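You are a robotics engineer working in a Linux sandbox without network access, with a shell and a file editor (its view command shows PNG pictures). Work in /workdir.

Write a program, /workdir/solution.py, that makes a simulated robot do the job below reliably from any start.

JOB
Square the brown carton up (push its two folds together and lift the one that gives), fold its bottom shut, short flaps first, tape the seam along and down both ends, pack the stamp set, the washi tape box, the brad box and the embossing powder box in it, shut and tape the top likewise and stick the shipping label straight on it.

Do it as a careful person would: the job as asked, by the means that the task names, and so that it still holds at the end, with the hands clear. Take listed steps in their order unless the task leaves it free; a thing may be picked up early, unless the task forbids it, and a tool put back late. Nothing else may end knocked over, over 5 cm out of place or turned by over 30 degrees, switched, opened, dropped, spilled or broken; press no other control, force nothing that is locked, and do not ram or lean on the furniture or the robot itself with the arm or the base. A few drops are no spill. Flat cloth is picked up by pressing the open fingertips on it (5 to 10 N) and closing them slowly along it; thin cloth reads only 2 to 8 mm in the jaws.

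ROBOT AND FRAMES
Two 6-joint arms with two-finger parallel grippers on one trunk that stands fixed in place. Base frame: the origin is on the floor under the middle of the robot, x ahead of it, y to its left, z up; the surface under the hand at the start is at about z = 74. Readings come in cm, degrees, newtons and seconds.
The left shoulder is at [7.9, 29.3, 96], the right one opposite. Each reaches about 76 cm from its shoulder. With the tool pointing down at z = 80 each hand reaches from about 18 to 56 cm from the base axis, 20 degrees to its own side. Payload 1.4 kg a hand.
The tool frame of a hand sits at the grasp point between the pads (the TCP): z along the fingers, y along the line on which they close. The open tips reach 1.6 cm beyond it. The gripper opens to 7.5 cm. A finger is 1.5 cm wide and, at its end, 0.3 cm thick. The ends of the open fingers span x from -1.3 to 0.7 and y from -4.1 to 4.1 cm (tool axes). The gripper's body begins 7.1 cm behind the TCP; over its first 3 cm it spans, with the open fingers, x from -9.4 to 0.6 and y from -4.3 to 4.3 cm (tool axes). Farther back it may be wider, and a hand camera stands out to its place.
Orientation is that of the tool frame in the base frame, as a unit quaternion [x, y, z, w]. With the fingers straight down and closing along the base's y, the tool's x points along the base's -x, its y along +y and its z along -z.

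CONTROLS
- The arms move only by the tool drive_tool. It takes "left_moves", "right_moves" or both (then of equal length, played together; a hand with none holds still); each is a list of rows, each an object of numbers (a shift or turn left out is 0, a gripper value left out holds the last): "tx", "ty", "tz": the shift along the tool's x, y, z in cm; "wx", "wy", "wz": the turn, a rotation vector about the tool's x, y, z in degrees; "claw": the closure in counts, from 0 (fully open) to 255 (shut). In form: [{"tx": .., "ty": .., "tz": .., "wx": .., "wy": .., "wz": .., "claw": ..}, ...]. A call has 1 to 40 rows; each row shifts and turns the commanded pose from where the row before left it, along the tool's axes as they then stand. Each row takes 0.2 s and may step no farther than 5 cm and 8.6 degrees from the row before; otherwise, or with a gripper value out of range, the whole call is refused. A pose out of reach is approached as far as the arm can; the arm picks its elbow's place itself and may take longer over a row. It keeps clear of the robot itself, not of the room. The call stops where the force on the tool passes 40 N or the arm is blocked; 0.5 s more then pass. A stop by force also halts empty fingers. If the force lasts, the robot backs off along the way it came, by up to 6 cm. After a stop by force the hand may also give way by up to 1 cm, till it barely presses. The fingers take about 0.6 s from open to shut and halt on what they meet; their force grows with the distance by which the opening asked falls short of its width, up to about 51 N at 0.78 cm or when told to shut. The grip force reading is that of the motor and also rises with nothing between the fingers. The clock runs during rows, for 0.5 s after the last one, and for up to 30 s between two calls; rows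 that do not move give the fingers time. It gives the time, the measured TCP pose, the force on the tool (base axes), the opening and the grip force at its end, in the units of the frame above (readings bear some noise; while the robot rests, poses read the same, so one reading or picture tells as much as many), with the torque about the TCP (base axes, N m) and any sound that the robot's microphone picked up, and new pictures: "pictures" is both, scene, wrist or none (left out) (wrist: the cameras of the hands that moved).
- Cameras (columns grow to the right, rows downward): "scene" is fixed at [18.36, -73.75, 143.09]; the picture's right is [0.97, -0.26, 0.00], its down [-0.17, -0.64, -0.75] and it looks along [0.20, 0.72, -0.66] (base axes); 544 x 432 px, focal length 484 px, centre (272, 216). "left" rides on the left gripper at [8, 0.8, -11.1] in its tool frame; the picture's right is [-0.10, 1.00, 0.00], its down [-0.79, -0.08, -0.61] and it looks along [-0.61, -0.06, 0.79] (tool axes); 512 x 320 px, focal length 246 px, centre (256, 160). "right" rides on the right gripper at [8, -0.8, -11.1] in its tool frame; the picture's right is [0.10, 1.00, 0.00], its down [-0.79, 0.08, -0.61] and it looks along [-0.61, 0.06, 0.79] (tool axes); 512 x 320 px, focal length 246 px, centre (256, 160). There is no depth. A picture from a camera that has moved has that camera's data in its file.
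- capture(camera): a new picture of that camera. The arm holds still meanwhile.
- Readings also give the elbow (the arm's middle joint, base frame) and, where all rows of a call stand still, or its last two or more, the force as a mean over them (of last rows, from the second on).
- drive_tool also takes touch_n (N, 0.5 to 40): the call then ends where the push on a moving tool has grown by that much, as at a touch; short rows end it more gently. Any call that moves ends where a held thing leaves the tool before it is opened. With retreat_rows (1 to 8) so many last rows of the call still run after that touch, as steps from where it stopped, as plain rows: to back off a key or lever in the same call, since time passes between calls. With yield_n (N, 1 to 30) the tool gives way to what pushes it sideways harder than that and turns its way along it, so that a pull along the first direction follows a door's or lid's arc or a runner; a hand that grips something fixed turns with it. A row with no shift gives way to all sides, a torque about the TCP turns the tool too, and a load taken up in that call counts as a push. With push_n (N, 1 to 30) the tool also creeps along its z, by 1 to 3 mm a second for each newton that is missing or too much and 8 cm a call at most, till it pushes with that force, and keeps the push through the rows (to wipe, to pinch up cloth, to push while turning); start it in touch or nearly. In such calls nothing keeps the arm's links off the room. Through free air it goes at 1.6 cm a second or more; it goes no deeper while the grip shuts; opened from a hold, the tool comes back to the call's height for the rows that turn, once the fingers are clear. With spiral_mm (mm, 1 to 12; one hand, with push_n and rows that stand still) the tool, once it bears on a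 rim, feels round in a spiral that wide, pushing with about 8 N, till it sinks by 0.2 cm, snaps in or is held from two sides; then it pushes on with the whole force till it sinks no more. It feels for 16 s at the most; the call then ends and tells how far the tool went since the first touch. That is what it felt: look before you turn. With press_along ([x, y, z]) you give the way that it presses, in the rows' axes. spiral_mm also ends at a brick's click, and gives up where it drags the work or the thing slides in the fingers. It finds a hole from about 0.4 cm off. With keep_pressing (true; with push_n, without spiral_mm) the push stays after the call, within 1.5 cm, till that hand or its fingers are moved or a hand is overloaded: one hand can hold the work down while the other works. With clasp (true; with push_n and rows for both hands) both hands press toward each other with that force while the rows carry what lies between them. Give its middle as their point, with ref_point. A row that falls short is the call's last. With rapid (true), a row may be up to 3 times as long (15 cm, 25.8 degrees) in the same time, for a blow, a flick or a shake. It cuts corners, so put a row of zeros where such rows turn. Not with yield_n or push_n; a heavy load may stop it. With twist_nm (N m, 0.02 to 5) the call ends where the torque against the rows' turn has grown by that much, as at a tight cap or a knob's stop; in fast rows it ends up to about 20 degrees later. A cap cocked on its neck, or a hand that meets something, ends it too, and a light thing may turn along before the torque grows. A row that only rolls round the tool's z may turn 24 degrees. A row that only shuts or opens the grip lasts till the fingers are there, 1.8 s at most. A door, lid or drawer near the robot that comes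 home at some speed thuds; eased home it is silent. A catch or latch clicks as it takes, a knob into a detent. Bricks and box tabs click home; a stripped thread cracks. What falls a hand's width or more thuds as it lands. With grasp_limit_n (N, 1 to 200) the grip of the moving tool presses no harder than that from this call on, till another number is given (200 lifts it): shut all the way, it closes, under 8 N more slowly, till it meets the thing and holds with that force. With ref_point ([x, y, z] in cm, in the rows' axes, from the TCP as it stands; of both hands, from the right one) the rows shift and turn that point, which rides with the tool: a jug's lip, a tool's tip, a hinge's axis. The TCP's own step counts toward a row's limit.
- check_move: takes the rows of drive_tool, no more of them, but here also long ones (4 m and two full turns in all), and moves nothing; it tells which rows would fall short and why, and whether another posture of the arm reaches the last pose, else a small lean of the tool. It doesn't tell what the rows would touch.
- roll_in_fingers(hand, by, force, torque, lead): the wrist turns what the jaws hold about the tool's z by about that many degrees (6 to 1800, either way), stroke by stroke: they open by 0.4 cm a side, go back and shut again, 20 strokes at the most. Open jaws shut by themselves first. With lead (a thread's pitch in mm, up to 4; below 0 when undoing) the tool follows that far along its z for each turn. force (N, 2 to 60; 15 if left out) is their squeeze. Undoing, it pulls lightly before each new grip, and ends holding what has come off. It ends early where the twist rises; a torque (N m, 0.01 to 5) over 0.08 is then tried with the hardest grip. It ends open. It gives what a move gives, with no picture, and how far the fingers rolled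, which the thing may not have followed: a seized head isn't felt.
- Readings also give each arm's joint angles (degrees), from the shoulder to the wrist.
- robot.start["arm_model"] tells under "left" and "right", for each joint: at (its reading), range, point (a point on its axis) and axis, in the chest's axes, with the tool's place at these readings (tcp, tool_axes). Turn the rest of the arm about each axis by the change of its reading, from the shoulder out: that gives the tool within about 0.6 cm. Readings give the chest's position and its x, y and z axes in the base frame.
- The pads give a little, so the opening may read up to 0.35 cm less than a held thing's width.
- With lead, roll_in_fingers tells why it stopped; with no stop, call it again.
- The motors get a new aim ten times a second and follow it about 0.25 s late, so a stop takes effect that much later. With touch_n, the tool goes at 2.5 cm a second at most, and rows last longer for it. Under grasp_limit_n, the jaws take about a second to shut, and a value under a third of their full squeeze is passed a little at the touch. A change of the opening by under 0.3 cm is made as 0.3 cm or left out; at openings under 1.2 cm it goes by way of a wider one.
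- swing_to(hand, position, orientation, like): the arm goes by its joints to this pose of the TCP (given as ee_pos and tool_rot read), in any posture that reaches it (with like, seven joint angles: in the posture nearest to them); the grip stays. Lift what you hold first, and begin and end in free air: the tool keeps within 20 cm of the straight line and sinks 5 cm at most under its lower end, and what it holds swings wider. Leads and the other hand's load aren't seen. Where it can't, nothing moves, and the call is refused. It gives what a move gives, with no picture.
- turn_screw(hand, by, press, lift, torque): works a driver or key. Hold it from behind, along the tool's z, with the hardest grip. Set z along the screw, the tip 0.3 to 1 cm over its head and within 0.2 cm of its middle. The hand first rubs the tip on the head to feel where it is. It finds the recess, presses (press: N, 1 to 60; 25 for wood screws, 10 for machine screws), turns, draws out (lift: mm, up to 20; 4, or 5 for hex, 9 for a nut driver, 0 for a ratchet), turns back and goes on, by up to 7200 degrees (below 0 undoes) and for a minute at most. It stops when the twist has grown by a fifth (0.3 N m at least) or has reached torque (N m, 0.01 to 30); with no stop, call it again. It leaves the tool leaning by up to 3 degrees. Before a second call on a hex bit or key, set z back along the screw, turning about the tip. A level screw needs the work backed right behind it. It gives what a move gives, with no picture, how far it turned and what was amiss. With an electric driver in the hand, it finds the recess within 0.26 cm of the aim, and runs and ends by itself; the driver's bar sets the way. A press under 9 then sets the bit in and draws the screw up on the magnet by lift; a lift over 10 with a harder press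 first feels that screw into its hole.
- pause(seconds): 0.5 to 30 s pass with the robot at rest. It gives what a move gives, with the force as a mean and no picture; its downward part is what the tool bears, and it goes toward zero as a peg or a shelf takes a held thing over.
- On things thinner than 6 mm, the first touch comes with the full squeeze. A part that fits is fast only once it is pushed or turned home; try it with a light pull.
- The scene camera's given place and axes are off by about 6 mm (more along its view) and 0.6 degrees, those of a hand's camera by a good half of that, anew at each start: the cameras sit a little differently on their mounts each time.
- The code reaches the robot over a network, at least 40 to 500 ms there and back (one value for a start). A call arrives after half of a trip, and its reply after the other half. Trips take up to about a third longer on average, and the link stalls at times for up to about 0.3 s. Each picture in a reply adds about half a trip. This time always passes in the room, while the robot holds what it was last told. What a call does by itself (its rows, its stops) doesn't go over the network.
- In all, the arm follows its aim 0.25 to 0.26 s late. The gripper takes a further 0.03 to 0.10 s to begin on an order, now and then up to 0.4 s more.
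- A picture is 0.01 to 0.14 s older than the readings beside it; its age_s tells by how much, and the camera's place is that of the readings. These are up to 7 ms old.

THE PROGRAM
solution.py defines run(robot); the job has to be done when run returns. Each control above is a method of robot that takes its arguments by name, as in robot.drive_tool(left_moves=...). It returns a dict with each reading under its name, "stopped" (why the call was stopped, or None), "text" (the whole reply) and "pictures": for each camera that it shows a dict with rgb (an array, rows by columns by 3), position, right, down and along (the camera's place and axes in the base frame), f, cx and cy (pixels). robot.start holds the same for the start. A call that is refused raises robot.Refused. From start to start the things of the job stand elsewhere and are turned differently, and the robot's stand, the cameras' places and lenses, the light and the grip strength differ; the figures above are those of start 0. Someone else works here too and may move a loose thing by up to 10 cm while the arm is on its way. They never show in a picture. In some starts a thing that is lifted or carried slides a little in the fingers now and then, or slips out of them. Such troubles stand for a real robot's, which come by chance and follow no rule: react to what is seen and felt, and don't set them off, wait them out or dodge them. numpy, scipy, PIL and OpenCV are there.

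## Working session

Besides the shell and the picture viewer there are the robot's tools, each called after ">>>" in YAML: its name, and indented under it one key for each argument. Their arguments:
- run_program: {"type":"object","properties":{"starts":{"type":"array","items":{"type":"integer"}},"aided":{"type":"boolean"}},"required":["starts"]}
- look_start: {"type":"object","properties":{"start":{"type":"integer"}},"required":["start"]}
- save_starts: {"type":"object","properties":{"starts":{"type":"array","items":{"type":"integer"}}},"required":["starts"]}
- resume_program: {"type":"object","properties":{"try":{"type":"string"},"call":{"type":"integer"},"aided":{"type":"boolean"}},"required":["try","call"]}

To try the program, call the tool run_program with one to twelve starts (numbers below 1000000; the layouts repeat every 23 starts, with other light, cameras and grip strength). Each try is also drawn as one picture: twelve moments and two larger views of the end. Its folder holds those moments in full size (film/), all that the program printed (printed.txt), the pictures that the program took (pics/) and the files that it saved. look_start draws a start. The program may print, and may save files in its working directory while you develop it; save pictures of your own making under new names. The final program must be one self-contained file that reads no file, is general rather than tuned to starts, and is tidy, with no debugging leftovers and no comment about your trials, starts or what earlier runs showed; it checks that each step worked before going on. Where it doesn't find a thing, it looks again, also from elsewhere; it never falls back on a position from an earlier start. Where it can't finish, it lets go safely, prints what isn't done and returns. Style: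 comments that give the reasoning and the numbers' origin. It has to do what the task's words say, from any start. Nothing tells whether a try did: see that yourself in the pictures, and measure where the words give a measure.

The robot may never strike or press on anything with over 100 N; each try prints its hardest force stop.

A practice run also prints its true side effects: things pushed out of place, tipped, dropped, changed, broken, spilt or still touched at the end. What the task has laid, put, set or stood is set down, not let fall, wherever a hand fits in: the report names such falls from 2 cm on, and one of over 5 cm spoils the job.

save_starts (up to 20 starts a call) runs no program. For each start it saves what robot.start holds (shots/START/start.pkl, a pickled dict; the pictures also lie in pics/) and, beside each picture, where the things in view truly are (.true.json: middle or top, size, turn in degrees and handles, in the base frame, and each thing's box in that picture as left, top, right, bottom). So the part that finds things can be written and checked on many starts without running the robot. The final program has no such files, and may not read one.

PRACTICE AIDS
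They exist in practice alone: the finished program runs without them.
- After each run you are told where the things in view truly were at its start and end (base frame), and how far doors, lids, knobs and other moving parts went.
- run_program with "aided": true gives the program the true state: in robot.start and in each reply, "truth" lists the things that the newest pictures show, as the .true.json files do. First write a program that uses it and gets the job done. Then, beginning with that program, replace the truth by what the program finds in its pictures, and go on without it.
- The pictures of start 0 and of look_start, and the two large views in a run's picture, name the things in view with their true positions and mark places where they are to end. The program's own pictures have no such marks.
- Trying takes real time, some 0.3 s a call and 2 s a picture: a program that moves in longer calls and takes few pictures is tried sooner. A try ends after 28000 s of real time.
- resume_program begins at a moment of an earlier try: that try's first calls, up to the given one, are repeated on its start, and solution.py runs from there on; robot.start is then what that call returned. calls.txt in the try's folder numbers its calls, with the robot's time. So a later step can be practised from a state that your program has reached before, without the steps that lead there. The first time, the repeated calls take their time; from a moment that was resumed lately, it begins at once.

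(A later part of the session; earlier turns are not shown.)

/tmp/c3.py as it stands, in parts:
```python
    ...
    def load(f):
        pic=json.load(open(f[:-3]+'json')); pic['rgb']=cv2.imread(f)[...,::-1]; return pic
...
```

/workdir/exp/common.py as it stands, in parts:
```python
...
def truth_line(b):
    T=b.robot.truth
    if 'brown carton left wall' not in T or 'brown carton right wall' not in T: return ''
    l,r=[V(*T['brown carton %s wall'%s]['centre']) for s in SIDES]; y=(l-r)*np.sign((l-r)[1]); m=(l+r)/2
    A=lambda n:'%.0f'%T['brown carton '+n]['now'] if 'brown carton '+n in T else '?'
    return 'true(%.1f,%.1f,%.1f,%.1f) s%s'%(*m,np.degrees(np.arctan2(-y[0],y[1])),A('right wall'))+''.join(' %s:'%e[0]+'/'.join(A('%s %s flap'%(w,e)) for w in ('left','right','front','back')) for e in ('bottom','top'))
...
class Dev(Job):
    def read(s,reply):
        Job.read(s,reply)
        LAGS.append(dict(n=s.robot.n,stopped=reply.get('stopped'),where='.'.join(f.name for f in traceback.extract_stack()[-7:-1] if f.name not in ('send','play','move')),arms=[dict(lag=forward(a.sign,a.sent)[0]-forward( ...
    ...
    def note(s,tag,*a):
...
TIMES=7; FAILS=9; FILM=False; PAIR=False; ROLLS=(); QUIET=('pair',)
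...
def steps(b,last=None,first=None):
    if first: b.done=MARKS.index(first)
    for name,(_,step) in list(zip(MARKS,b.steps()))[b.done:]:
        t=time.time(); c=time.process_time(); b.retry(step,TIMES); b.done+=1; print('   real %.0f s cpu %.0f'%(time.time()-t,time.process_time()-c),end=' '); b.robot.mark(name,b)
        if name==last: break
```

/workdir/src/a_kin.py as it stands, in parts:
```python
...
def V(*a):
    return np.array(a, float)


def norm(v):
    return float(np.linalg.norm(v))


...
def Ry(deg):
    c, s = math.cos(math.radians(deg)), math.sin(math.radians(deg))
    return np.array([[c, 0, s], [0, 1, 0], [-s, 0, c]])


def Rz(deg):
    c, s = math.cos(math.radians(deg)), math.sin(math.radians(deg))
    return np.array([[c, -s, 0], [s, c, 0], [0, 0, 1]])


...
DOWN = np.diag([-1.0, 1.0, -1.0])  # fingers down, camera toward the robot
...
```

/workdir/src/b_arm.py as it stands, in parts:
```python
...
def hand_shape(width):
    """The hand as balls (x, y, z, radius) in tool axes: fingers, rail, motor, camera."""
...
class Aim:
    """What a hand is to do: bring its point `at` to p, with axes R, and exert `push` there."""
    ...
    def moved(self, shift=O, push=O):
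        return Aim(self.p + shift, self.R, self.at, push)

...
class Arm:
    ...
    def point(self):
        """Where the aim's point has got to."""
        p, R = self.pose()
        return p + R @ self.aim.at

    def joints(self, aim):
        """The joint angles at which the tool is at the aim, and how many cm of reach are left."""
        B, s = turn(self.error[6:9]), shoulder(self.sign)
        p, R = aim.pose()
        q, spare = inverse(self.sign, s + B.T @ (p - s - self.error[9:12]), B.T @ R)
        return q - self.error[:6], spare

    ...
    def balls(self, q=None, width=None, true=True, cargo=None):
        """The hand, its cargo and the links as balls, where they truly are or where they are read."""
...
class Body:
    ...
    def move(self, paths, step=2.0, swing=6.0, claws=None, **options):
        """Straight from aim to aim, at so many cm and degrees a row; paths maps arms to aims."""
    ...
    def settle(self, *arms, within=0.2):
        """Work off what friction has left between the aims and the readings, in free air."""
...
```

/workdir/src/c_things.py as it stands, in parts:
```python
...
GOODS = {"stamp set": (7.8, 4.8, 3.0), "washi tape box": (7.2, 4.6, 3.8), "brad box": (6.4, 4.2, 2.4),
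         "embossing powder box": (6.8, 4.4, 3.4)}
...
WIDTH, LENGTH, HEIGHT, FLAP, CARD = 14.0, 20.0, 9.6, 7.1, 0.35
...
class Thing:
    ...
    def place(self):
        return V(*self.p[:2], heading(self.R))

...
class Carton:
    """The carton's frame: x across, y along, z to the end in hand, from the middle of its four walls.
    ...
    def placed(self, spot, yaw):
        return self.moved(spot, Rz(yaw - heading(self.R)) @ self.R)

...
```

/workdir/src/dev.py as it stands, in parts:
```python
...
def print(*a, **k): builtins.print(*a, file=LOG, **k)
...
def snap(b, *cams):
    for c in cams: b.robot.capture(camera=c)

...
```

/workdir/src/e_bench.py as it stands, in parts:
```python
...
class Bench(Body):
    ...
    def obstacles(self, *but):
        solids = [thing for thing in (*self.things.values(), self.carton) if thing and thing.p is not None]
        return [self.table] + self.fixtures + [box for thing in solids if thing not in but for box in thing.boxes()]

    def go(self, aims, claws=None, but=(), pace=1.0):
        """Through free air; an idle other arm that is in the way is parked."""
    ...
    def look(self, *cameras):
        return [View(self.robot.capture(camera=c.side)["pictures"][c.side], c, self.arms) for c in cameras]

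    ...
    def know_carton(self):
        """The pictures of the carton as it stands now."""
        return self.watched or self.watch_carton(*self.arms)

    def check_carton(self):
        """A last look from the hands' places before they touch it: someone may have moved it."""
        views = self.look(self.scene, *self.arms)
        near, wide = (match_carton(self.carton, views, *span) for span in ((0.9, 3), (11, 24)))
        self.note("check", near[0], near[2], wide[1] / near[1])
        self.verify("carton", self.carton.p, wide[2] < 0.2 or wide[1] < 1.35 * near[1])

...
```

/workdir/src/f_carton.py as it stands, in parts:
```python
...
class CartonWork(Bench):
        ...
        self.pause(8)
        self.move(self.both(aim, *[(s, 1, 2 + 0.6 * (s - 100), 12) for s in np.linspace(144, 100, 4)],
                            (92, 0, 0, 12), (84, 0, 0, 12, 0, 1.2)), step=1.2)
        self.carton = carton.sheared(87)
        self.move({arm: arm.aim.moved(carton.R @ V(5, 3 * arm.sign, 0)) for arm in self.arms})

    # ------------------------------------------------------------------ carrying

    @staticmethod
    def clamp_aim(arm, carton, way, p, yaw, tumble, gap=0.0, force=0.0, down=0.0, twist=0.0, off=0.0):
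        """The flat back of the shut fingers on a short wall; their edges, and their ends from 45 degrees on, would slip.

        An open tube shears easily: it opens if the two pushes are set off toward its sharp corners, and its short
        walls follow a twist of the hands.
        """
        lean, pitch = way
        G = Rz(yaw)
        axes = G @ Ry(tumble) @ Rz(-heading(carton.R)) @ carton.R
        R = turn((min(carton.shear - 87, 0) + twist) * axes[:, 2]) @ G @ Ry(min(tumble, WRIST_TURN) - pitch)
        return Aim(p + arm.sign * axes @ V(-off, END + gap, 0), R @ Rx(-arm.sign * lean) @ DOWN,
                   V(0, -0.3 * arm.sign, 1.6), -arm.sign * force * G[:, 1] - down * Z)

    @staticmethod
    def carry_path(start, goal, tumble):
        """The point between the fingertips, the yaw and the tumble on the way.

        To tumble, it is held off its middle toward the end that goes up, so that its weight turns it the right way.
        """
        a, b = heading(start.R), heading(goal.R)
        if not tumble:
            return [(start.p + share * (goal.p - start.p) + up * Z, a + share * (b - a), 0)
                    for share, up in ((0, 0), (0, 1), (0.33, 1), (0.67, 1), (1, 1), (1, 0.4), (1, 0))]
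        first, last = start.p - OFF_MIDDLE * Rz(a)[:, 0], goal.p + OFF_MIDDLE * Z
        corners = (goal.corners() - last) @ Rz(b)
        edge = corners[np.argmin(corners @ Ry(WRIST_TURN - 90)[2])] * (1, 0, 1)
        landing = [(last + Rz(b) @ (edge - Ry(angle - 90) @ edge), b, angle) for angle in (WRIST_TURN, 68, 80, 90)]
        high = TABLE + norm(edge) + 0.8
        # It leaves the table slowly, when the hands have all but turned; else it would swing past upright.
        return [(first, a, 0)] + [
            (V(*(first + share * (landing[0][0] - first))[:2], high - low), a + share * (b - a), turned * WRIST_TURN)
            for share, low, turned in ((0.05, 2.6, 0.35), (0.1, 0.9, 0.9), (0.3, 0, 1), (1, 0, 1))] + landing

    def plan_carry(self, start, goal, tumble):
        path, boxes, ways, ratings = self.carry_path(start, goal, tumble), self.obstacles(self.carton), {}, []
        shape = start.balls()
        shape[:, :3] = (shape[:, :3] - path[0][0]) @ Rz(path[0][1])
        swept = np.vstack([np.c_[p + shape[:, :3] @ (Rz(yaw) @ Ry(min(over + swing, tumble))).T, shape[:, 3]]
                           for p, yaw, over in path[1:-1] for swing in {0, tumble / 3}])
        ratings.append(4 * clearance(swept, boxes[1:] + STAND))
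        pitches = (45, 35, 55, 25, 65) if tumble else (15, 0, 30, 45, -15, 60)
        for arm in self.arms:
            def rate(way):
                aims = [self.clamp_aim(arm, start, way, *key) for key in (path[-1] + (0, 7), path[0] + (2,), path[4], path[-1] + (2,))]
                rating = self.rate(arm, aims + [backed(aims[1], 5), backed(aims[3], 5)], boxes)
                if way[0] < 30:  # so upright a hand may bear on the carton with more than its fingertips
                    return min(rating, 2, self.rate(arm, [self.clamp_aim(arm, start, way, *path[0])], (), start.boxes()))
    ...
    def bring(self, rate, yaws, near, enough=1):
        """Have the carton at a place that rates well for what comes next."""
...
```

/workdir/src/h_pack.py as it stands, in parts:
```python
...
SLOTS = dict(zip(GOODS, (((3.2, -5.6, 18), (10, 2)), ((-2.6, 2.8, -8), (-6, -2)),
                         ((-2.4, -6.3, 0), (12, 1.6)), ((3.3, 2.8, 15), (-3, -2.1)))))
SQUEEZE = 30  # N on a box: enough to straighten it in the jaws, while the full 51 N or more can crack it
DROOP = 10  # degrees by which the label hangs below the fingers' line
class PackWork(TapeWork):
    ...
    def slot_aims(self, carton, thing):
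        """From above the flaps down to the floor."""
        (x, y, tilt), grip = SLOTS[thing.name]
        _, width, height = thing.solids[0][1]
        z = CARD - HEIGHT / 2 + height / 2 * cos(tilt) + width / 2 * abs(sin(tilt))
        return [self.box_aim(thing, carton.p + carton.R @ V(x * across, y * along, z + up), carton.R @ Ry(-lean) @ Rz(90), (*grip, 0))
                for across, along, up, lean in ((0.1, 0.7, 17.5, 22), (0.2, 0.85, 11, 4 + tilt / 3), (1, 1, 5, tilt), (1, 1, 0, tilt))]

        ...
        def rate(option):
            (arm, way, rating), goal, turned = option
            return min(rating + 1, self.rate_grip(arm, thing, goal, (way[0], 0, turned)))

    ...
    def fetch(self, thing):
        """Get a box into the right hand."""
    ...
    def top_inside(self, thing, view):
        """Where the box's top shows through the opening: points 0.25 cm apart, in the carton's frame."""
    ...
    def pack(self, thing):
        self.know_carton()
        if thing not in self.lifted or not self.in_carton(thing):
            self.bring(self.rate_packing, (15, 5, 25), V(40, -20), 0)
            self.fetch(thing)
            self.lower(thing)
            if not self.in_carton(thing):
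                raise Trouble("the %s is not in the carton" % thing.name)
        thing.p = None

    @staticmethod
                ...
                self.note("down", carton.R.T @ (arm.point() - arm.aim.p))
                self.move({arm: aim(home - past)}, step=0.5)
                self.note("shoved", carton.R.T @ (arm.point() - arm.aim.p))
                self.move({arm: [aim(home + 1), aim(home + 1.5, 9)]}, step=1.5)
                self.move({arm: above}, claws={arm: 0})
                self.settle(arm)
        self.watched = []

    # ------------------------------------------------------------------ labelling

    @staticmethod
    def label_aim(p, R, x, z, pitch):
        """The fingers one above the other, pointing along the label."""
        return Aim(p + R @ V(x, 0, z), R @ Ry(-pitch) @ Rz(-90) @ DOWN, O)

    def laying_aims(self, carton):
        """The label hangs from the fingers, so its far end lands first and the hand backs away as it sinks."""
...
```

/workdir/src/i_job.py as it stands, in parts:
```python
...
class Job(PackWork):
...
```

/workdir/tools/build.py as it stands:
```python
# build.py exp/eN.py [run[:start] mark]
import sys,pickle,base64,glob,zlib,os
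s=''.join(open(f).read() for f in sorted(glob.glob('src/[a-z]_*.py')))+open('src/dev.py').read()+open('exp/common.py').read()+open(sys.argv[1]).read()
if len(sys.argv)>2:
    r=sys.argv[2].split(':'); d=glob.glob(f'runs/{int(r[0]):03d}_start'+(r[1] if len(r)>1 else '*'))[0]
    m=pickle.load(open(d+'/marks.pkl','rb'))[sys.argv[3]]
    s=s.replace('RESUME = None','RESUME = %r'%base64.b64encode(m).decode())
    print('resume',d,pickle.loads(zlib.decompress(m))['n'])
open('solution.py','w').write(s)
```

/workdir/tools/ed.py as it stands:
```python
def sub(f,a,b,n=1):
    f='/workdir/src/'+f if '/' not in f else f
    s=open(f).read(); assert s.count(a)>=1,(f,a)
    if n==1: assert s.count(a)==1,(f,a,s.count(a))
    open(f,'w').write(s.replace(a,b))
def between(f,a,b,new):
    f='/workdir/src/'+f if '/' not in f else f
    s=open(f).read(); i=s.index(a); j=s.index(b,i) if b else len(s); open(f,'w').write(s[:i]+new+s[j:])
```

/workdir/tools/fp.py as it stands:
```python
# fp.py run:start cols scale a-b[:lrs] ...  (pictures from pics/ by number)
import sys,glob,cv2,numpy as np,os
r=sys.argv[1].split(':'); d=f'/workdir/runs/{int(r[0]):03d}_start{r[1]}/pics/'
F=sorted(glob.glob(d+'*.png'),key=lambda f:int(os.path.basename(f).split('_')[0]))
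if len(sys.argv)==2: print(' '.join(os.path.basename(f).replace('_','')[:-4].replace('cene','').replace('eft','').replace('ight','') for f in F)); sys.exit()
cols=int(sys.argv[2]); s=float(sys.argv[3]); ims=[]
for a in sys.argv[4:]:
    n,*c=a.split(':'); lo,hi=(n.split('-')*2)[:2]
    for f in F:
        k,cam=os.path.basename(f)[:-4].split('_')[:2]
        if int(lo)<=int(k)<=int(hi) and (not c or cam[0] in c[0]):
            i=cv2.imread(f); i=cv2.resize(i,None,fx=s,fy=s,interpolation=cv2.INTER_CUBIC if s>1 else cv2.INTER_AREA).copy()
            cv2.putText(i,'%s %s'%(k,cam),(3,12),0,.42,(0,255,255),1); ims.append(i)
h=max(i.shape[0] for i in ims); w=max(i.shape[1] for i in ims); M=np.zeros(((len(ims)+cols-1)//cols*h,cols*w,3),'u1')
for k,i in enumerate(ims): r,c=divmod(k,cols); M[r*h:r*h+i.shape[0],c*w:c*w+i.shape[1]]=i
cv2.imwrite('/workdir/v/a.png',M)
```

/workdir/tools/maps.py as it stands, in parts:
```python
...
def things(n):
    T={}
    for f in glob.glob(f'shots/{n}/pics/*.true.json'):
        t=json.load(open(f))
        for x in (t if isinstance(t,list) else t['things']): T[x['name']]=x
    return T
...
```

```bash
cd /workdir; python tools/fp.py 144:94; echo; python tools/fp.py 144:96; cat runs/144_start96/printed.txt
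```

```text
000s 000l 000r 002s 006l 010l 013l 015l 018l 020l 023l 025l 028l 030l 033l 035l 038l 042r 044r 047r 049r 052r 054r 057r 059r 062r 064r 067r 069r 075r 076s 078r 092r 093s 095l 098r 099s 101s 102l 103r 120l 122r 123s 125s 126l 127r 151l 153r 154s 158s 159l 160r 171l 173r 174s 178s 179l 180r 192l 194r 195s 198s 199l 200r 210l 212r 213s 216s 217l 218r 229l 232r 233s 236s 237l 238r 279l 281r 282s 284s 285l 286r 294l 296r 297s 299s 300l 301r 334l 336r 337s 340s 341l 342r 351l 353r 354s 357r 358s 360r 373l 375l 376s 378s 379l 380r 416l 418r 420l 422r 423s 426s 427l 428r 439l 441r 442s 444s 445l 446r 456l 458r 459s 462s 463l 464r 475l 477r 478s 481s 482l 483r 493l 495r 496s 498l 500r 501s 503l 505r 506s 508l 510r 511s 515l 517r 518s 520l 522r 523s 525l 527r 528s 530l 532r 533s 537l 539r 540s 542l 544r 545s 547l 549r 550s 552l 554r 555s 559l 561r 562s 564l 566r 567s 569l 571r 572s 574l 576r 577s 581l 583r 584s 586l 588r 589s 591l 593r 594s 596l 598r 599s 602s 603l 604r 614l 616r 617s 619s 620l 621r 627l 629r 630s 633l 634s 637r 650r 651s 660r 663l 664s 667l 683l 684s 687r 700r 701s 709r 712l 713s 716l 734l 735s 738r 751r 752s 759r 762r 763s 766r 779r 780s 788r 790s 791l 792r 793r 801r 803s 804l 805r 806r 808l 810r 811s 814s 815l 816r 853l 855r 856s 858s 859l 860r 869l 871r 872s 875s 876l 877r 909l 911r 912s 915s 916l 917r 926l 928r 929s 932r 933s 935r 947l 949l 950s 952s 953l 954r 990l 992r 994l 997r 998s 1001l 1002s 1004l 1013r 1015s 1016l 1017r 1035r 1036s 1038r 1041r 1042s 1044r 1054r 1055s 1058r 1059s

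000s 000l 000r 002s 006l 008l 011l 013l 015l 018l 020l 023l 025l 027l 030l 032l 036r 039r 041r 043r 046r 048r 051r 054r 056r 059r 061r 064r 070r 071s 073r 089r 090s 092l 095r 096s 099s 100l 101r 127l 130r 131s 135s 136l 137r 147l 149r 150s 154s 155l 156r 166l 168r 169s 172s 173l 174r 217l 220r 221s 226l 228r 229s 231s 232l 233r 244l 246r 247s 250s 251l 252r 288l 290r 291s 294s 295l 296r 307l 309r 310s 313r 314s 316r 329l 331l 332s 334s 335l 336r 377l 379r 380s 383r 384s 386r 397l 399l 400s 402s 403l 404r 439l 441r 443l 445r 446s 449s 450l 451r 462l 464r 465s 468s 469l 470r 481l 483r 484s 487s 488l 489r 498l 500r 501s 504s 505l 506r 517l 519r 520s 522s 523l 524r 532l 534r 535s 538r 539s 542l 564r 565s 568r 577r 578s 587r 590l 591s 594l 615l 616s 619r 630r 631s 639r 642r 643s 646l 661l 663r 664s 667l 668s 671l 691l 692s 695r 707r 708s 716r 719l 720s 723l 741l 742s 745r 758r 759s 768r 770s 771l 772r 773r 782r 784s 785l 786r 787r 789l 791r 792s 795s 796l 797r 806l 808r 809s 812s 813l 814r 859l 861r 862s 864s 865l 866r 874l 876r 877s 879s 880l 881r 915l 917r 918s 921s 922l 923r 933l 935r 936s 939s 940l 941r 952l 954r 955s 958s 959l 960r 971l 973r 974s 976s 977l 978r 987l 989r 990s 993s 994l 995r 1006l 1008r 1009s 1012r 1013s 1015r 1028l 1030l 1031s 1033s 1034l 1035r 1069l 1071r 1072s 1075s 1076l 1077r 1088l 1090r 1091s 1093s 1094l 1095r 1106l 1108r 1109s 1111s 1112l 1113r 1124l 1126r 1127s 1129s 1130l 1131r 1141l 1143r 1144s 1146s 1147l 1148r 1159l 1161r 1162s 1165r 1166s 1168r 1182l 1184l 1185s 1187s 1188l 1189r 1224l 1226r 1227s 1230r 1231s 1233r 1247l 1249l 1250s 1252s 1253l 1254r 1289l 1291r 1292s 1295s 1296l 1297r 1308l 1310r 1311s 1314r 1315s 1317r 1330l 1332l 1333s 1335s 1336l 1337r 1372l 1374r 1376l 1378r 1379s 1382l 1383s 1385l 1396r 1398s 1399l 1400r 1418r 1419s 1421r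 1424r 1425s 1427r 1441r 1442s 1445r 1446s
Trying again: a short flap has not been folded
Trying again: a pose is out of reach
Trying again: missed the brad box
Trying again: a pose is out of reach
Trying again: a pose is out of reach
Trying again: a pose is out of reach
The carton is packed, taped and labelled.
```

```bash
cd /workdir; python tools/fp.py 144:94 4 0.75 482-483:lr 481:s 493-496 498-501 503-506 586-599:ls; cat src/dev.py exp/common.py | head -150
```

```text
# ------------------------------------------------------------------ dev only
import pickle, base64, zlib, traceback, time
np.set_printoptions(precision=2, suppress=True, linewidth=200)
RESUME = None
import builtins
LOG = open('log.txt', 'w', buffering=1)
def print(*a, **k): builtins.print(*a, file=LOG, **k)
CAL = None

def enc(o, memo):
    if isinstance(o, Spy): return ('__spy__',)
    if isinstance(o, functools.partial): return ('__partial__', enc(o.func, memo), enc(o.args, memo))
    if type(o).__name__ == 'method': return ('__method__', enc(o.__self__, memo), o.__name__)
    if isinstance(o, (list, tuple)) and not hasattr(o, '_fields'): return type(o)(enc(x, memo) for x in o)
    if isinstance(o, dict): return ('__dict__', [(enc(k, memo), enc(v, memo)) for k, v in o.items()])
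    if type(o).__name__ in globals() and globals()[type(o).__name__] is type(o) and hasattr(o, '__dict__'):
        if id(o) in memo: return ('__ref__', id(o))
        memo[id(o)] = 1
        return ('__obj__', id(o), type(o).__name__, enc({k: v for k, v in o.__dict__.items() if not k.startswith('_')}, memo))
    return o

def dec(o, memo, spy):
    if isinstance(o, tuple) and len(o) and isinstance(o[0], str):
        if o[0] == '__spy__': return spy
        if o[0] == '__partial__': return functools.partial(dec(o[1], memo, spy), *dec(o[2], memo, spy))
        if o[0] == '__method__': return getattr(dec(o[1], memo, spy), o[2])
        if o[0] == '__dict__': return {dec(k, memo, spy): dec(v, memo, spy) for k, v in o[1]}
        if o[0] == '__ref__': return memo[o[1]]
        if o[0] == '__obj__':
            memo[o[1]] = x = object.__new__(globals()[o[2]]); x.__dict__.update(dec(o[3], memo, spy), **(dict(_blobs={}, _ridges={}) if o[2] == 'View' else {})); return x
    if isinstance(o, (list, tuple)): return type(o)(dec(x, memo, spy) for x in o)
    if isinstance(o, dict): return {k: dec(v, memo, spy) for k, v in o.items()}
    return o

class Spy:
    def __init__(s, robot):
        s.r = robot; s.start = robot.start; s.Refused = robot.Refused; s.n = 0; s.truth = {}; s.marks = {}; s.log = []; s.last = {}
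        s.take(robot.start, 'start')
    def take(s, r, tag):
        if 'left_ee_pos' in r: s.last = {k: v for k, v in r.items() if k not in ('pictures', 'truth', 'text')}
        for t in r.get('truth') or []: s.truth[t['name']] = t
        if r.get('pictures'):
            pics = {k: dict(v, rgb=cv2.imencode('.png', v['rgb'])[1]) for k, v in r['pictures'].items()}
            s.log.append(dict(n=s.n, tag=tag, pictures=pics, truth=r.get('truth'), last=s.last))
        if r.get('stopped') or 'short' in r.get('text', '') or 'sound' in r.get('text', '') or 'heard' in r.get('text', ''):
            print('   >>#%d' % s.n, [l[:230] for l in r['text'].split('\n') if not l.startswith(('left_', 'right_', 'chest', 'time_s', 'right joints', 'left joints', 'pictures', 'stops so'))])
        return r
    def __getattr__(s, name):
        f = getattr(s.r, name)
        def call(**k):
            r = f(**k); s.n += 1
            return s.take(r, k.get('camera', name))
        return call
    def mark(s, name, state):
        s.marks[name] = zlib.compress(pickle.dumps(dict(n=s.n, truth=s.truth, last=s.last, state=enc(state, {}))))
        print('MARK', name, s.n, 't', s.last.get('time_s'))
    def resume(s):
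        d = pickle.loads(zlib.decompress(base64.b64decode(RESUME))); s.n, s.truth, s.last = d['n'], d['truth'], d['last']
        return dec(d['state'], {}, s)
    def save(s):
        pickle.dump(LAGS, open('lags.pkl', 'wb')); pickle.dump(s.marks, open('marks.pkl', 'wb')); pickle.dump(s.log, open('log.pkl', 'wb'))

def tell(b, *arms, tag=''):
    for a in arms or b.arms:
        print('#%d' % b.robot.n, tag, a.side[0], 'aim', np.round(a.aim.p, 1), 'err', a.point() - a.aim.p, np.round(rotvec(a.pose()[1] @ a.aim.R.T), 1), 'push', np.round(a.push(), 1), 'w', a.width, 'q', np.round(a.q).astype(int))

def snap(b, *cams):
    for c in cams: b.robot.capture(camera=c)

def angles(b, *cams):
    snap(b, *cams); T = b.robot.truth
    print('#%d   ang' % b.robot.n, ' '.join(f"{''.join(w[0] for w in n.split()[2:])}={t['now']:.0f}" for n, t in sorted(T.items()) if 'now' in t and not n.endswith(('back wall', 'left wall'))), [v for k, v in T.get('brown carton', {}).items() if k in ('centre', 'yaw', 'tilt')])

def run(robot):
    spy = Spy(robot); b = None
    try:
        b = spy.resume() if RESUME else begin(spy)
        main(b)
    except Exception:
        print(traceback.format_exc()[-700:]); builtins.print('FAILED', b.done, traceback.format_exc()[-90:])
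        for c in ('scene', 'left', 'right'): robot.capture(camera=c)
    finally:
        pass
        spy.save()

def fmt(a):
    if isinstance(a,Carton): return 'C(%.1f,%.1f,%.1f s%.0f)'%(*a.p[:2],heading(a.R),a.shear)
    if isinstance(a,Thing): return a.name[:5]
    if isinstance(a,(float,np.floating)): return '%.2g'%a if abs(a)<1 else '%.1f'%a
    if isinstance(a,np.ndarray): return '['+' '.join('%.1f'%x for x in a.ravel())+']'
    if isinstance(a,(tuple,list)): return '('+' '.join(map(fmt,a))+')'
    return str(a)
def truth_line(b):
    T=b.robot.truth
    if 'brown carton left wall' not in T or 'brown carton right wall' not in T: return ''
    l,r=[V(*T['brown carton %s wall'%s]['centre']) for s in SIDES]; y=(l-r)*np.sign((l-r)[1]); m=(l+r)/2
    A=lambda n:'%.0f'%T['brown carton '+n]['now'] if 'brown carton '+n in T else '?'
    return 'true(%.1f,%.1f,%.1f,%.1f) s%s'%(*m,np.degrees(np.arctan2(-y[0],y[1])),A('right wall'))+''.join(' %s:'%e[0]+'/'.join(A('%s %s flap'%(w,e)) for w in ('left','right','front','back')) for e in ('bottom','top'))
LAGS=[]
class Dev(Job):
    def read(s,reply):
        Job.read(s,reply)
        LAGS.append(dict(n=s.robot.n,stopped=reply.get('stopped'),where='.'.join(f.name for f in traceback.extract_stack()[-7:-1] if f.name not in ('send','play','move')),arms=[dict(lag=forward(a.sign,a.sent)[0]-forward(a.sign,a.reading)[0],push=a.aim.push,F=reply[a.side+'_contact_force'],q=a.reading,sent=a.sent) for a in s.arms]))
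    def recover(s):
        if MARKS[s.done]=='end': return Job.recover(s)
        s.fails=getattr(s,'fails',0)+1; builtins.print('recover in',MARKS[s.done],'#',s.robot.n)
        if s.fails>FAILS: raise RuntimeError('too many failures')
        Job.recover(s)
    def note(s,tag,*a):
        extra=''
        if tag in ('lift','up','over','carried','shorts','flat') and FILM: snap(s,'scene','left')
        if tag in QUIET: return
        if tag in ('roll','press') and ROLLS: snap(s,*ROLLS); extra=truth_line(s)
        if tag=='pair' and (PAIR or s.carton.is_tube()): snap(s,'scene'); extra=truth_line(s)
        if tag in ('watch','shear','lift','up','over','carried','shorts','flat'): extra=truth_line(s)
        if tag=='gun':
            t=s.robot.truth.get('red tape gun'); T=s.robot.truth
            if t and 'brown carton left wall' in T and 'brown carton right wall' in T:
                G=s.right.pose()[1]@s.hold.T; hx=unit(V(*t['centre'])-V(*t['handles'][0])); rl=V(*t['centre'])+G@ROLLER+14.15*(hx@G[:,2])*G[:,2]
                l,r=[V(*T['brown carton %s wall'%k]['centre']) for k in SIDES]; y=unit((l-r)*np.sign((l-r)[1])); c=s.carton
                extra='lateral error %.2f'%((rl-(l+r)/2)@np.cross(y,Z)-(s.right.point()-c.p)@c.R[:,0])
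        if tag=='flaps': extra=truth_line(s)
        if tag in ('peeled','hanging','laid'): snap(s,'scene','left','right')
        print('#%d'%s.robot.n,tag,*map(fmt,a),extra)
MARKS='seen staged square up shut1 taped1 flip over spread stamp washi brad embos closed shut2 taped2 labelled restored end'.split()
TIMES=7; FAILS=9; FILM=False; PAIR=False; ROLLS=(); QUIET=('pair',)
def begin(spy):
    b=Dev(spy); b.done=0; return b
def steps(b,last=None,first=None):
    if first: b.done=MARKS.index(first)
    for name,(_,step) in list(zip(MARKS,b.steps()))[b.done:]:
        t=time.time(); c=time.process_time(); b.retry(step,TIMES); b.done+=1; print('   real %.0f s cpu %.0f'%(time.time()-t,time.process_time()-c),end=' '); b.robot.mark(name,b)
        if name==last: break
```

View /workdir/v/a.png

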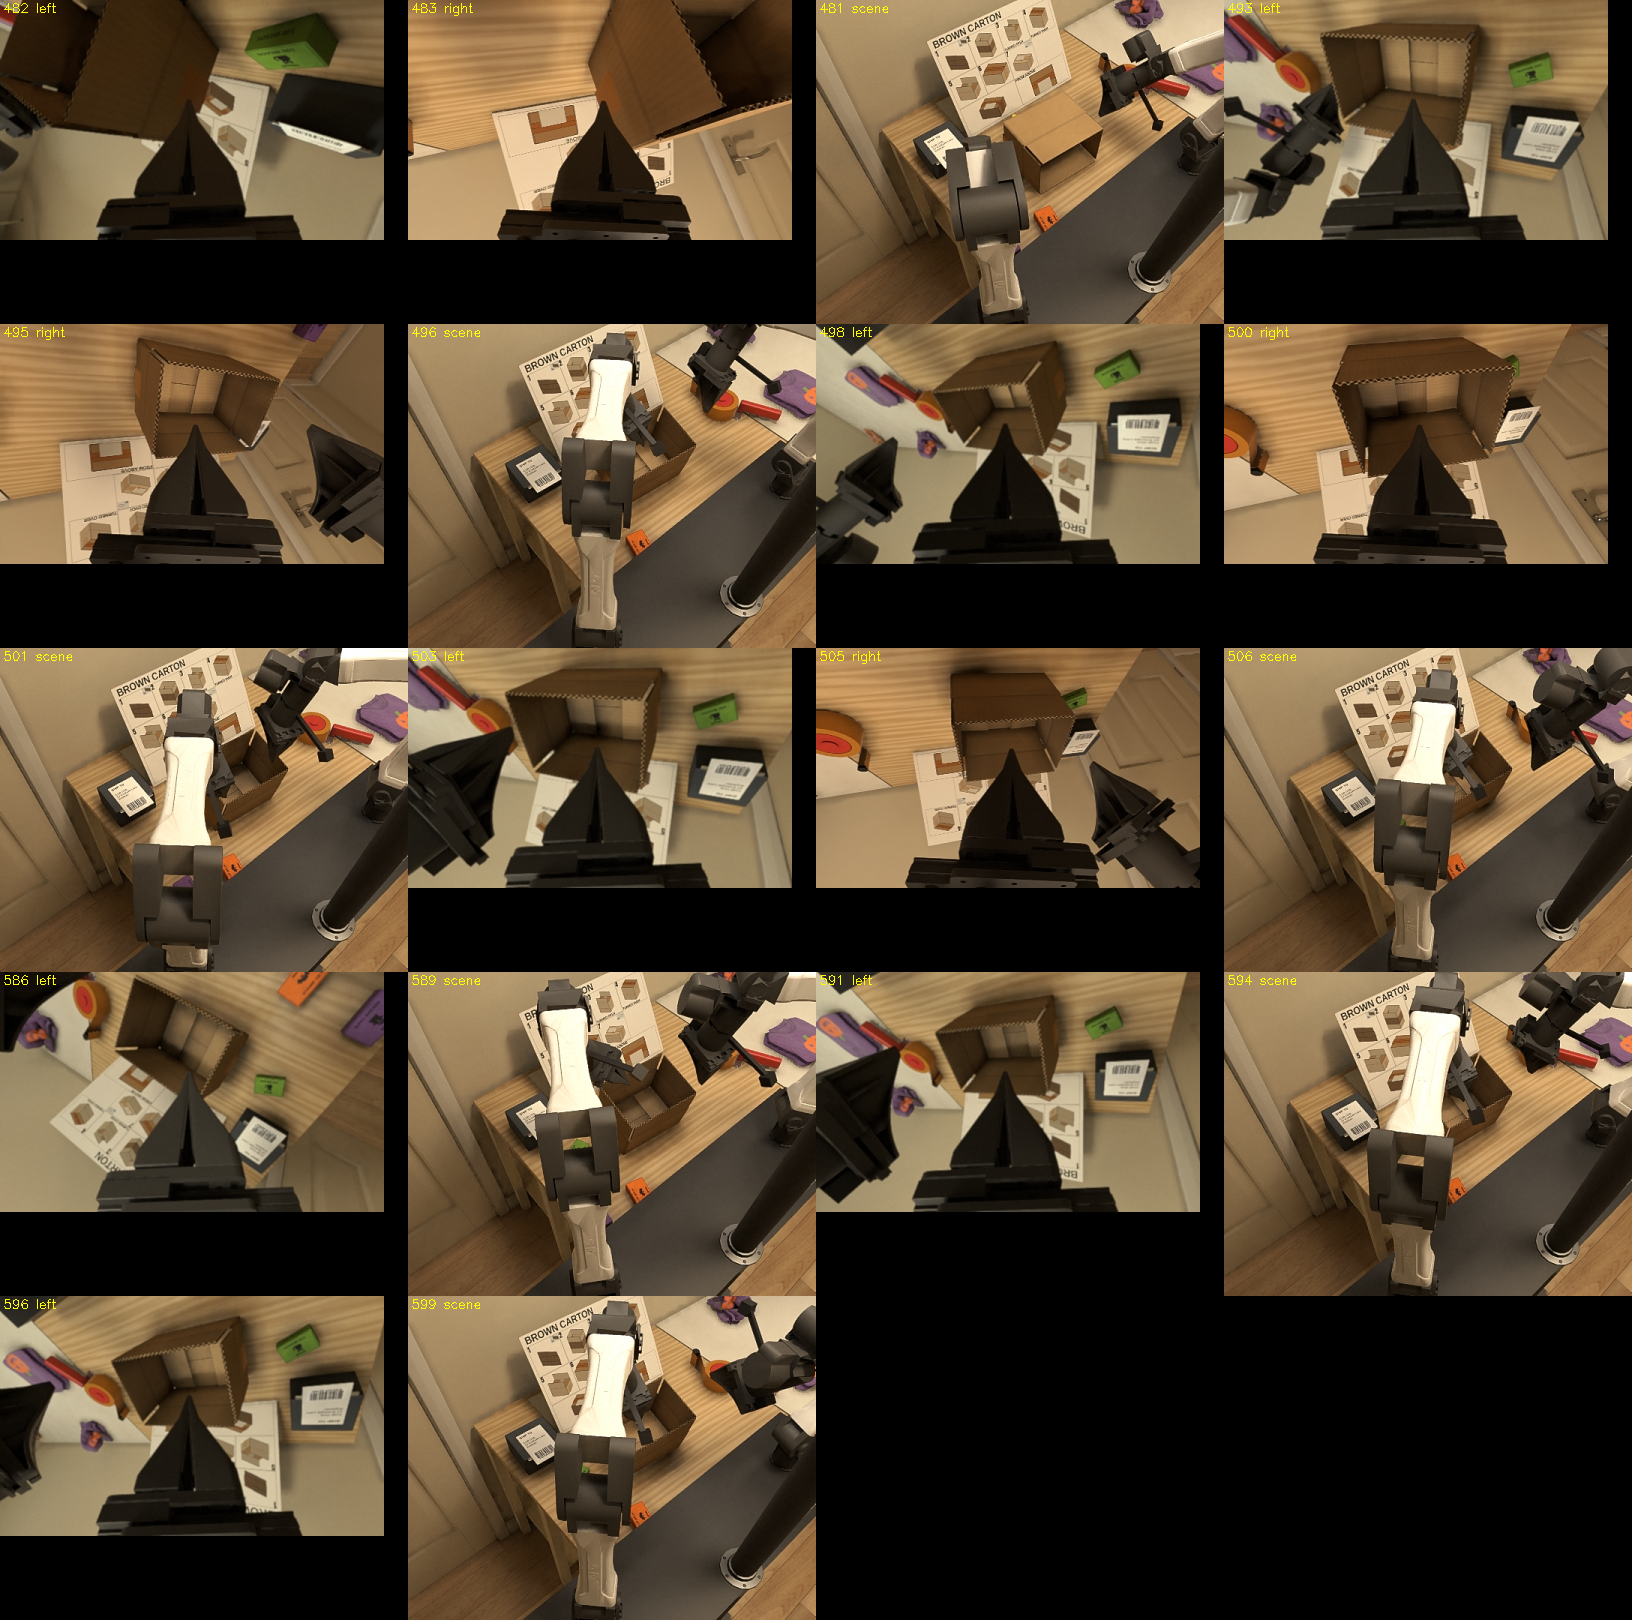

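```bash
cd /workdir; python - <<'E'
exec(open('tools/ed.py').read())
f='src/h_pack.py'
sub(f,'''            self.bring(self.rate_packing, (15, 5, 25), V(40, -20), 0)
            self.fetch(thing)
''','''            self.bring(self.rate_packing, (15, 5, 25), V(40, -20), 0)
            if thing in self.lifted and thing.name in NEIGHBOURS:  # that box may have turned in the jaws and landed short
                other = self.things[NEIGHBOURS[thing.name]]
                side = np.sign(SLOTS[thing.name][0][1])
                self.shove(other, side, side * SLOTS[other.name][0][1] + GOODS[other.name][0] / 2 - 0.5)
            self.fetch(thing)
''')
between(f,'''    @staticmethod
    def shove_aim(''','''    # ------------------------------------------------------------------ labelling''','''    @staticmethod
    def shove_aim(carton, thing, side, x, y, up=0.0):
        """The fingers' straight edges on a box's end, leaning so that the slanted ones clear the wall."""
        z, tilt = CARD + 2 * thing.height - HEIGHT / 2 - 0.9 + up, 0.6 * SLOTS[thing.name][0][2]
        R = carton.R @ Ry(-tilt) @ Rz(90 * side) @ Ry(-3 - 4.3 * y) @ DOWN
        return Aim(carton.p + carton.R @ V(x, side * y, z), R, V(0.7, 0, 1.6))

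    def shove(self, thing, side, home):
        """Shove a packed box by its left (side 1) or right (-1) end, till that is `home` cm from the carton's middle."""
        arm, carton = self.right, self.carton
        above = self.slot_aims(carton, self.things["washi tape box"])[0].moved(-2 * carton.R[:, 1])
        # Each time the fingers come down farther behind the box and are sent farther on: the soft arm lags by 1 cm.
        for beyond, past in ((0.7, 0.4), (1.1, 1), (1.5, 1.6), (1.1, 1.6)):
            self.go({arm: above}, {arm: 0})
            self.check_carton()
            top, x, end = self.top_inside(thing, self.look(arm)[0]), SLOTS[thing.name][0][0], home + 2.5
            if len(top) > 30:
                least, most = np.quantile(top * (1, side, 1), (0.03, 0.97), axis=0)
                x, end = np.clip((least[0] + most[0]) / 2, -3.4, 3.4), most[1] + 0.2
            self.note("end", thing, x, end, len(top))
            if end < home + 0.6:
                break
            aim, start = functools.partial(self.shove_aim, carton, thing, side, x), min(end + beyond, 7.7)
            # Two tips, one near each corner, keep the box straight; a single one would spin it.
            self.move({arm: [aim(start - 1, 9), aim(start, 2)]}, step=1.5, claws={arm: 2.7})
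            self.settle(arm)
            self.move({arm: aim(start)}, step=0.6)
            self.note("down", carton.R.T @ (arm.point() - arm.aim.p))
            self.move({arm: aim(home - past)}, step=0.5)
            self.note("shoved", carton.R.T @ (arm.point() - arm.aim.p))
            self.move({arm: [aim(home + 1), aim(home + 1.5, 9)]}, step=1.5)

    def close_up(self):
        """Shove the tall boxes up to the low ones, so that the left short flap can pass them."""
        self.know_carton()
        for tall, low in (("washi tape box", "brad box"), ("embossing powder box", "stamp set")):
            self.shove(self.things[tall], 1, GOODS[tall][0] + GOODS[low][0] - LENGTH / 2)
        self.watched = []

''')
E
git diff --no-index bak/src_144/h_pack.py src/h_pack.py | head -5; cat tools/ed.py; sed -n '/def bring/,/^    def [a-z_]*(self/p' src/f_carton.py; grep -n "Q_LOW\s*[,=]" src/a_kin.py; sed -n '/^def inverse/,/^def /p' src/a_kin.py
```

```text
def sub(f,a,b,n=1):
    f='/workdir/src/'+f if '/' not in f else f
    s=open(f).read(); assert s.count(a)>=1,(f,a)
    if n==1: assert s.count(a)==1,(f,a,s.count(a))
    open(f,'w').write(s.replace(a,b))
def between(f,a,b,new):
    f='/workdir/src/'+f if '/' not in f else f
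    s=open(f).read(); i=s.index(a); j=s.index(b,i) if b else len(s); open(f,'w').write(s[:i]+new+s[j:])
    def bring(self, rate, yaws, near, enough=1):
        """Have the carton at a place that rates well for what comes next."""
        for _ in range(5):
            self.know_carton()
            here = rate(self.carton)
            if here > enough:
                return

            def worth(goal):
                rating = rate(goal)
                return min(rating, 2 * self.plan_carry(self.carton, goal, 0)[1] + 1) if rating > max(here, 0) else rating

            goals = list(itertools.islice(self.places(self.carton, yaws, near), 250))
            goal, rating = best(goals if self.plan_carry(self.carton, self.carton, 0)[1] > -0.5 else [], worth, 2)
            self.note("bring", here, goal, rating)
            if rating >= max(here + 0.5, 0):
                self.carry(goal)
            elif here > -0.3 or not goals or not self.nudge(goals[0]):
                break
        self.know_carton()
        if rate(self.carton) < -0.3:
            raise NoRoom("no place for the carton where the hands have room")

    def plan_tumble(self, carton, tries):
132:Q_LOW, Q_HIGH = V(-148, -88, 2, -88, 2, -118), V(173, 118, 175, 88, 178, 118)
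def inverse(sign, p, R):
    """Joint angles (elbow up) for a tool pose, and how many cm the wrist could reach farther."""
    w = p - HAND * R[:, 2] - TIP_OFF * R[:, 0] - shoulder(sign)
    yaw = math.atan2(w[1], w[0])
    M = Rz(-math.degrees(yaw)) @ R @ DOWN
    side = math.asin(max(-1.0, min(1.0, -M[1, 2])))
    pitch = math.atan2(M[0, 2], M[2, 2])
    roll = math.atan2(M[1, 0], M[1, 1])
    r = math.hypot(w[0], w[1]) - 2 + WRIST * math.sin(pitch)
    h = w[2] + WRIST * math.cos(pitch)
    fore, d = math.hypot(FORE, FORE_UP), math.hypot(r, h)
    bend = math.acos(max(-1.0, min(1.0, (d * d - UPPER**2 - fore**2) / (2 * UPPER * fore))))
    q2 = math.atan2(r, h) - math.atan2(fore * math.sin(bend), UPPER + fore * math.cos(bend))
    q3 = bend + math.atan2(FORE_UP, FORE)
    q4 = (pitch - q2 - q3) % (2 * math.pi) - math.pi
    return np.degrees([-sign * yaw, q2, q3, q4, sign * side + math.pi / 2, sign * roll]), UPPER + fore - d

bash: git: command not found
```

```bash
cd /workdir; python - <<'E'
exec(open('tools/ed.py').read())
f='src/h_pack.py'
between(f,'''    def shove(self''','''    def close_up(''','''    def shove(self, thing, side, home):
        """Shove a packed box by its left (side 1) or right (-1) end, till that end is only `home` cm out on that side."""
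        arm, carton = self.right, self.carton
        above = self.slot_aims(carton, thing)[0].moved(-2 * carton.R[:, 1])
        self.go({arm: above}, {arm: 0})
        self.check_carton()
        # Each time the fingers come down farther behind the box and are sent farther on: the soft arm lags by 1 cm.
        for beyond, past in ((0.7, 0.4), (1.1, 1), (1.5, 1.6), (1.1, 1.6)):
            top, x = self.top_inside(thing, self.look(arm)[0]), SLOTS[thing.name][0][0]
            end = side * SLOTS[thing.name][0][1] + 3.6
            if len(top) > 30:
                least, most = np.quantile(top * (1, side, 1), (0.03, 0.97), axis=0)
                x, end = np.clip((least[0] + most[0]) / 2, -3.4, 3.4), most[1] + 0.2
            self.note("end", thing, x, end, len(top))
            if end < home + 0.6:
                break
            aim, start = functools.partial(self.shove_aim, carton, thing, side, x), min(end + beyond, 7.7)
            # Two tips, one near each corner, keep the box straight; a single one would spin it.
            self.move({arm: [aim(start - 1, 9), aim(start, 2)]}, step=1.5, claws={arm: 2.7})
            self.settle(arm)
            self.move({arm: aim(start)}, step=0.6)
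            self.note("down", carton.R.T @ (arm.point() - arm.aim.p))
            self.move({arm: aim(home - past)}, step=0.5)
            self.note("shoved", carton.R.T @ (arm.point() - arm.aim.p))
            self.move({arm: [aim(home + 1), aim(home + 1.5, 9)]}, step=1.5)
            self.move({arm: above}, claws={arm: 0})
            self.settle(arm)

''')
E
cat > /tmp/m1.py <<'E'
import sys,glob,pickle
exec(''.join(open(f).read() for f in sorted(glob.glob('/workdir/src/[a-i]_*.py'))))
class R: pass
r=R(); r.start=pickle.load(open(sorted(glob.glob('/workdir/shots/*/start.pkl'))[0],'rb'))
b=Job(r); th=b.things['washi tape box']
import inspect
print(inspect.signature(Carton))
for x,y in ((32,-16),(36,-18),(40,-20),(42,-22),(38,-26),(44,-16)):
  row=[]
  for yaw in (-5,5,15,25,35):
    c=Carton(O,np.eye(3),90).placed((x,y),yaw); c.flaps[0]=[-1,-25,-1,-25]; b.carton=c
    aims=[b.shove_aim(c,th,-1,-3.3,*k) for k in ((3,9),(4,0),(0,0))]
    pk=[a for n in GOODS for a in b.slot_aims(c,b.things[n])]
    row.append('%5.1f/%5.1f r%4.0f'%(b.rate(b.right,aims,[b.table],(),2.7),b.rate(b.right,pk,[],(),5),b.right.joints(aims[1])[0][5]))
  print(x,y,' | '.join(row), c.p)
for side,t,ys in ((-1,th,(4,0)),(1,th,(7,3.8)),(1,b.things['stamp set'],(1.5,-2.5))):
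  for y in ys:
    a=b.shove_aim(c,t,side,SLOTS[t.name][0][0],y); balls=b.right.balls(b.right.joints(a)[0],2.7)[:len(hand_shape(2.7))]
    L=(balls[:,:3]-c.p)@c.R; low=L[:,2]<12
    print(side,t.name,y,'x',(L[low,0]-balls[low,3]).min().round(1),(L[low,0]+balls[low,3]).max().round(1),'y',(L[L[:,2]<5,1]).min().round(1),(L[L[:,2]<5,1]).max().round(1),(L[low,1]-balls[low,3]).min().round(1),(L[low,1]+balls[low,3]).max().round(1))
E
python /tmp/m1.py
```

```text
(p, R, shear=90.0)
32 -16 -15.9/  4.0 r 122 |   2.9/  4.0 r 111 |   3.5/  4.0 r 100 |   3.9/  4.0 r  88 |   4.0/  4.0 r  77 [ 32.    -16.     86.075]
36 -18   2.2/  4.0 r 115 |   3.2/  4.0 r 104 |   3.6/  4.0 r  93 |   4.0/  4.0 r  81 |   4.0/  4.0 r  70 [ 36.    -18.     86.075]
40 -20   2.7/  4.0 r 109 |   3.2/  4.0 r  98 |   3.6/  4.0 r  87 |   4.0/  4.0 r  76 |   4.0/  3.4 r  65 [ 40.    -20.     86.075]
42 -22   2.7/  4.0 r 105 |   3.2/  4.0 r  94 |   3.6/  4.0 r  83 |   4.0/  3.8 r  72 |   4.0/  2.6 r  61 [ 42.    -22.     86.075]
38 -26   3.4/  4.0 r  99 |   3.9/  4.0 r  87 |   4.0/  4.0 r  76 |   4.0/  3.6 r  65 |   4.0/-13.2 r  55 [ 38.    -26.     86.075]
44 -16 -11.0/  3.5 r 114 |   2.2/  3.5 r 103 |   2.7/  3.4 r  92 |   3.1/  3.3 r  81 |   3.6/  3.2 r  70 [ 44.    -16.     86.075]
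-1 washi tape box 4 x -6.1 2.7 y -7.3 -1.7 -11.1 10.5
-1 washi tape box 0 x -6.1 2.5 y -7.1 0.2 -9.7 11.0
1 washi tape box 7 x -6.2 2.8 y 3.3 8.8 -9.4 11.7
1 washi tape box 3.8 x -6.1 2.7 y 1.6 7.2 -10.5 11.0
1 stamp set 1.5 x -3.1 5.6 y 0.5 7.8 -10.9 10.3
1 stamp set -2.5 x -2.8 5.9 y -2.4 8.6 -10.9 8.8
```

```bash
cd /workdir; python - <<'E'
exec(open('tools/ed.py').read())
f='src/h_pack.py'
between(f,'''            self.bring(self.rate_packing, (15, 5, 25), V(40, -20), 0)
            if thing in self.lifted and''','''            self.fetch(thing)
''','''            if thing in self.lifted and thing.name in BEFORE:
                self.make_way(self.things[BEFORE[thing.name]])
            self.bring(self.rate_packing, (15, 5, 25), V(40, -20), 0)
''')
sub(f,'''SQUEEZE = 30''','''BEFORE = {"brad box": "washi tape box", "embossing powder box": "stamp set"}  # the box packed earlier in the same row
SQUEEZE = 30''')
sub(f,'''        above = self.slot_aims(carton, thing)[0].moved(-2 * carton.R[:, 1])
        self.go({arm: above}, {arm: 0})
''','''        above = self.overhead(carton, side)
        self.go({arm: above}, {arm: 0})
''')
sub(f,'''    def shove(self, thing, side, home):''','''    @staticmethod
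    def overhead(carton, side):
        """Above the flaps, with the camera looking toward that end; a box's far edge is then its top's true edge."""
        return Aim(carton.p + carton.R @ V(-0.5, -2 * side, 21 + CARD - HEIGHT / 2), carton.R @ Ry(-22) @ Rz(90 * side) @ Ry(-4.5) @ DOWN, O)

    def shove(self, thing, side, home):''')
sub(f,'''    def close_up(self):''','''    def make_way(self, thing):
        """A box that has tipped in the jaws lands up to 2 cm off, in the next one's way; shove it to its own place."""
        x, y, _ = SLOTS[thing.name][0]
        side, home = -np.sign(y), GOODS[thing.name][0] / 2 - abs(y) - 0.3

        def rate(carton):
            aims = [self.overhead(carton, side)] + [self.shove_aim(carton, thing, side, x, home + out) for out in (4, -1)]
            return self.rate(self.right, aims, self.obstacles(self.carton)[1:], (), 2.7)

        self.bring(rate, (15, 25, 5), V(40, -20))
        self.shove(thing, side, home)
        self.watched = []

    def close_up(self):''')
E
cat > exp/u1.py <<'E'
FAILS=12; TIMES=6
_note=Dev.note
def note(s,tag,*a):
    _note(s,tag,*a)
    if tag in ('end','shoved','slot'):
        snap(s,'right'); T=s.robot.truth; c=s.carton
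        print('    ',truth_line(s),[(n[:5],np.round(c.R.T@(V(*T[n]['centre'])-c.p),1).tolist(),T[n]['yaw']) for n in GOODS if n in T and norm(V(*T[n]['centre'])-c.p)<16])
Dev.note=note
_lower=Dev.lower
def lower(s,thing):
    old=SLOTS[thing.name]; (x,y,t),g=old
    dy={'washi tape box':-2.0,'stamp set':3.2}.get(thing.name,0)
    SLOTS[thing.name]=((x,y+dy,t),g)
    try: return _lower(s,thing)
    finally: SLOTS[thing.name]=old
Dev.lower=lower
def main(b):
    steps(b,'closed')
E
python tools/build.py exp/u1.py; export OMP_NUM_THREADS=1 OPENBLAS_NUM_THREADS=1; python /tmp/m1.py | head -3
```

```text
(p, R, shear=90.0)
32 -16 -15.9/  4.0 r 122 |   2.9/  4.0 r 111 |   3.5/  4.0 r 100 |   3.9/  4.0 r  88 |   4.0/  4.0 r  77 [ 32.    -16.     86.075]
36 -18   2.2/  4.0 r 115 |   3.2/  4.0 r 104 |   3.6/  4.0 r  93 |   4.0/  4.0 r  81 |   4.0/  4.0 r  70 [ 36.    -18.     86.075]
```

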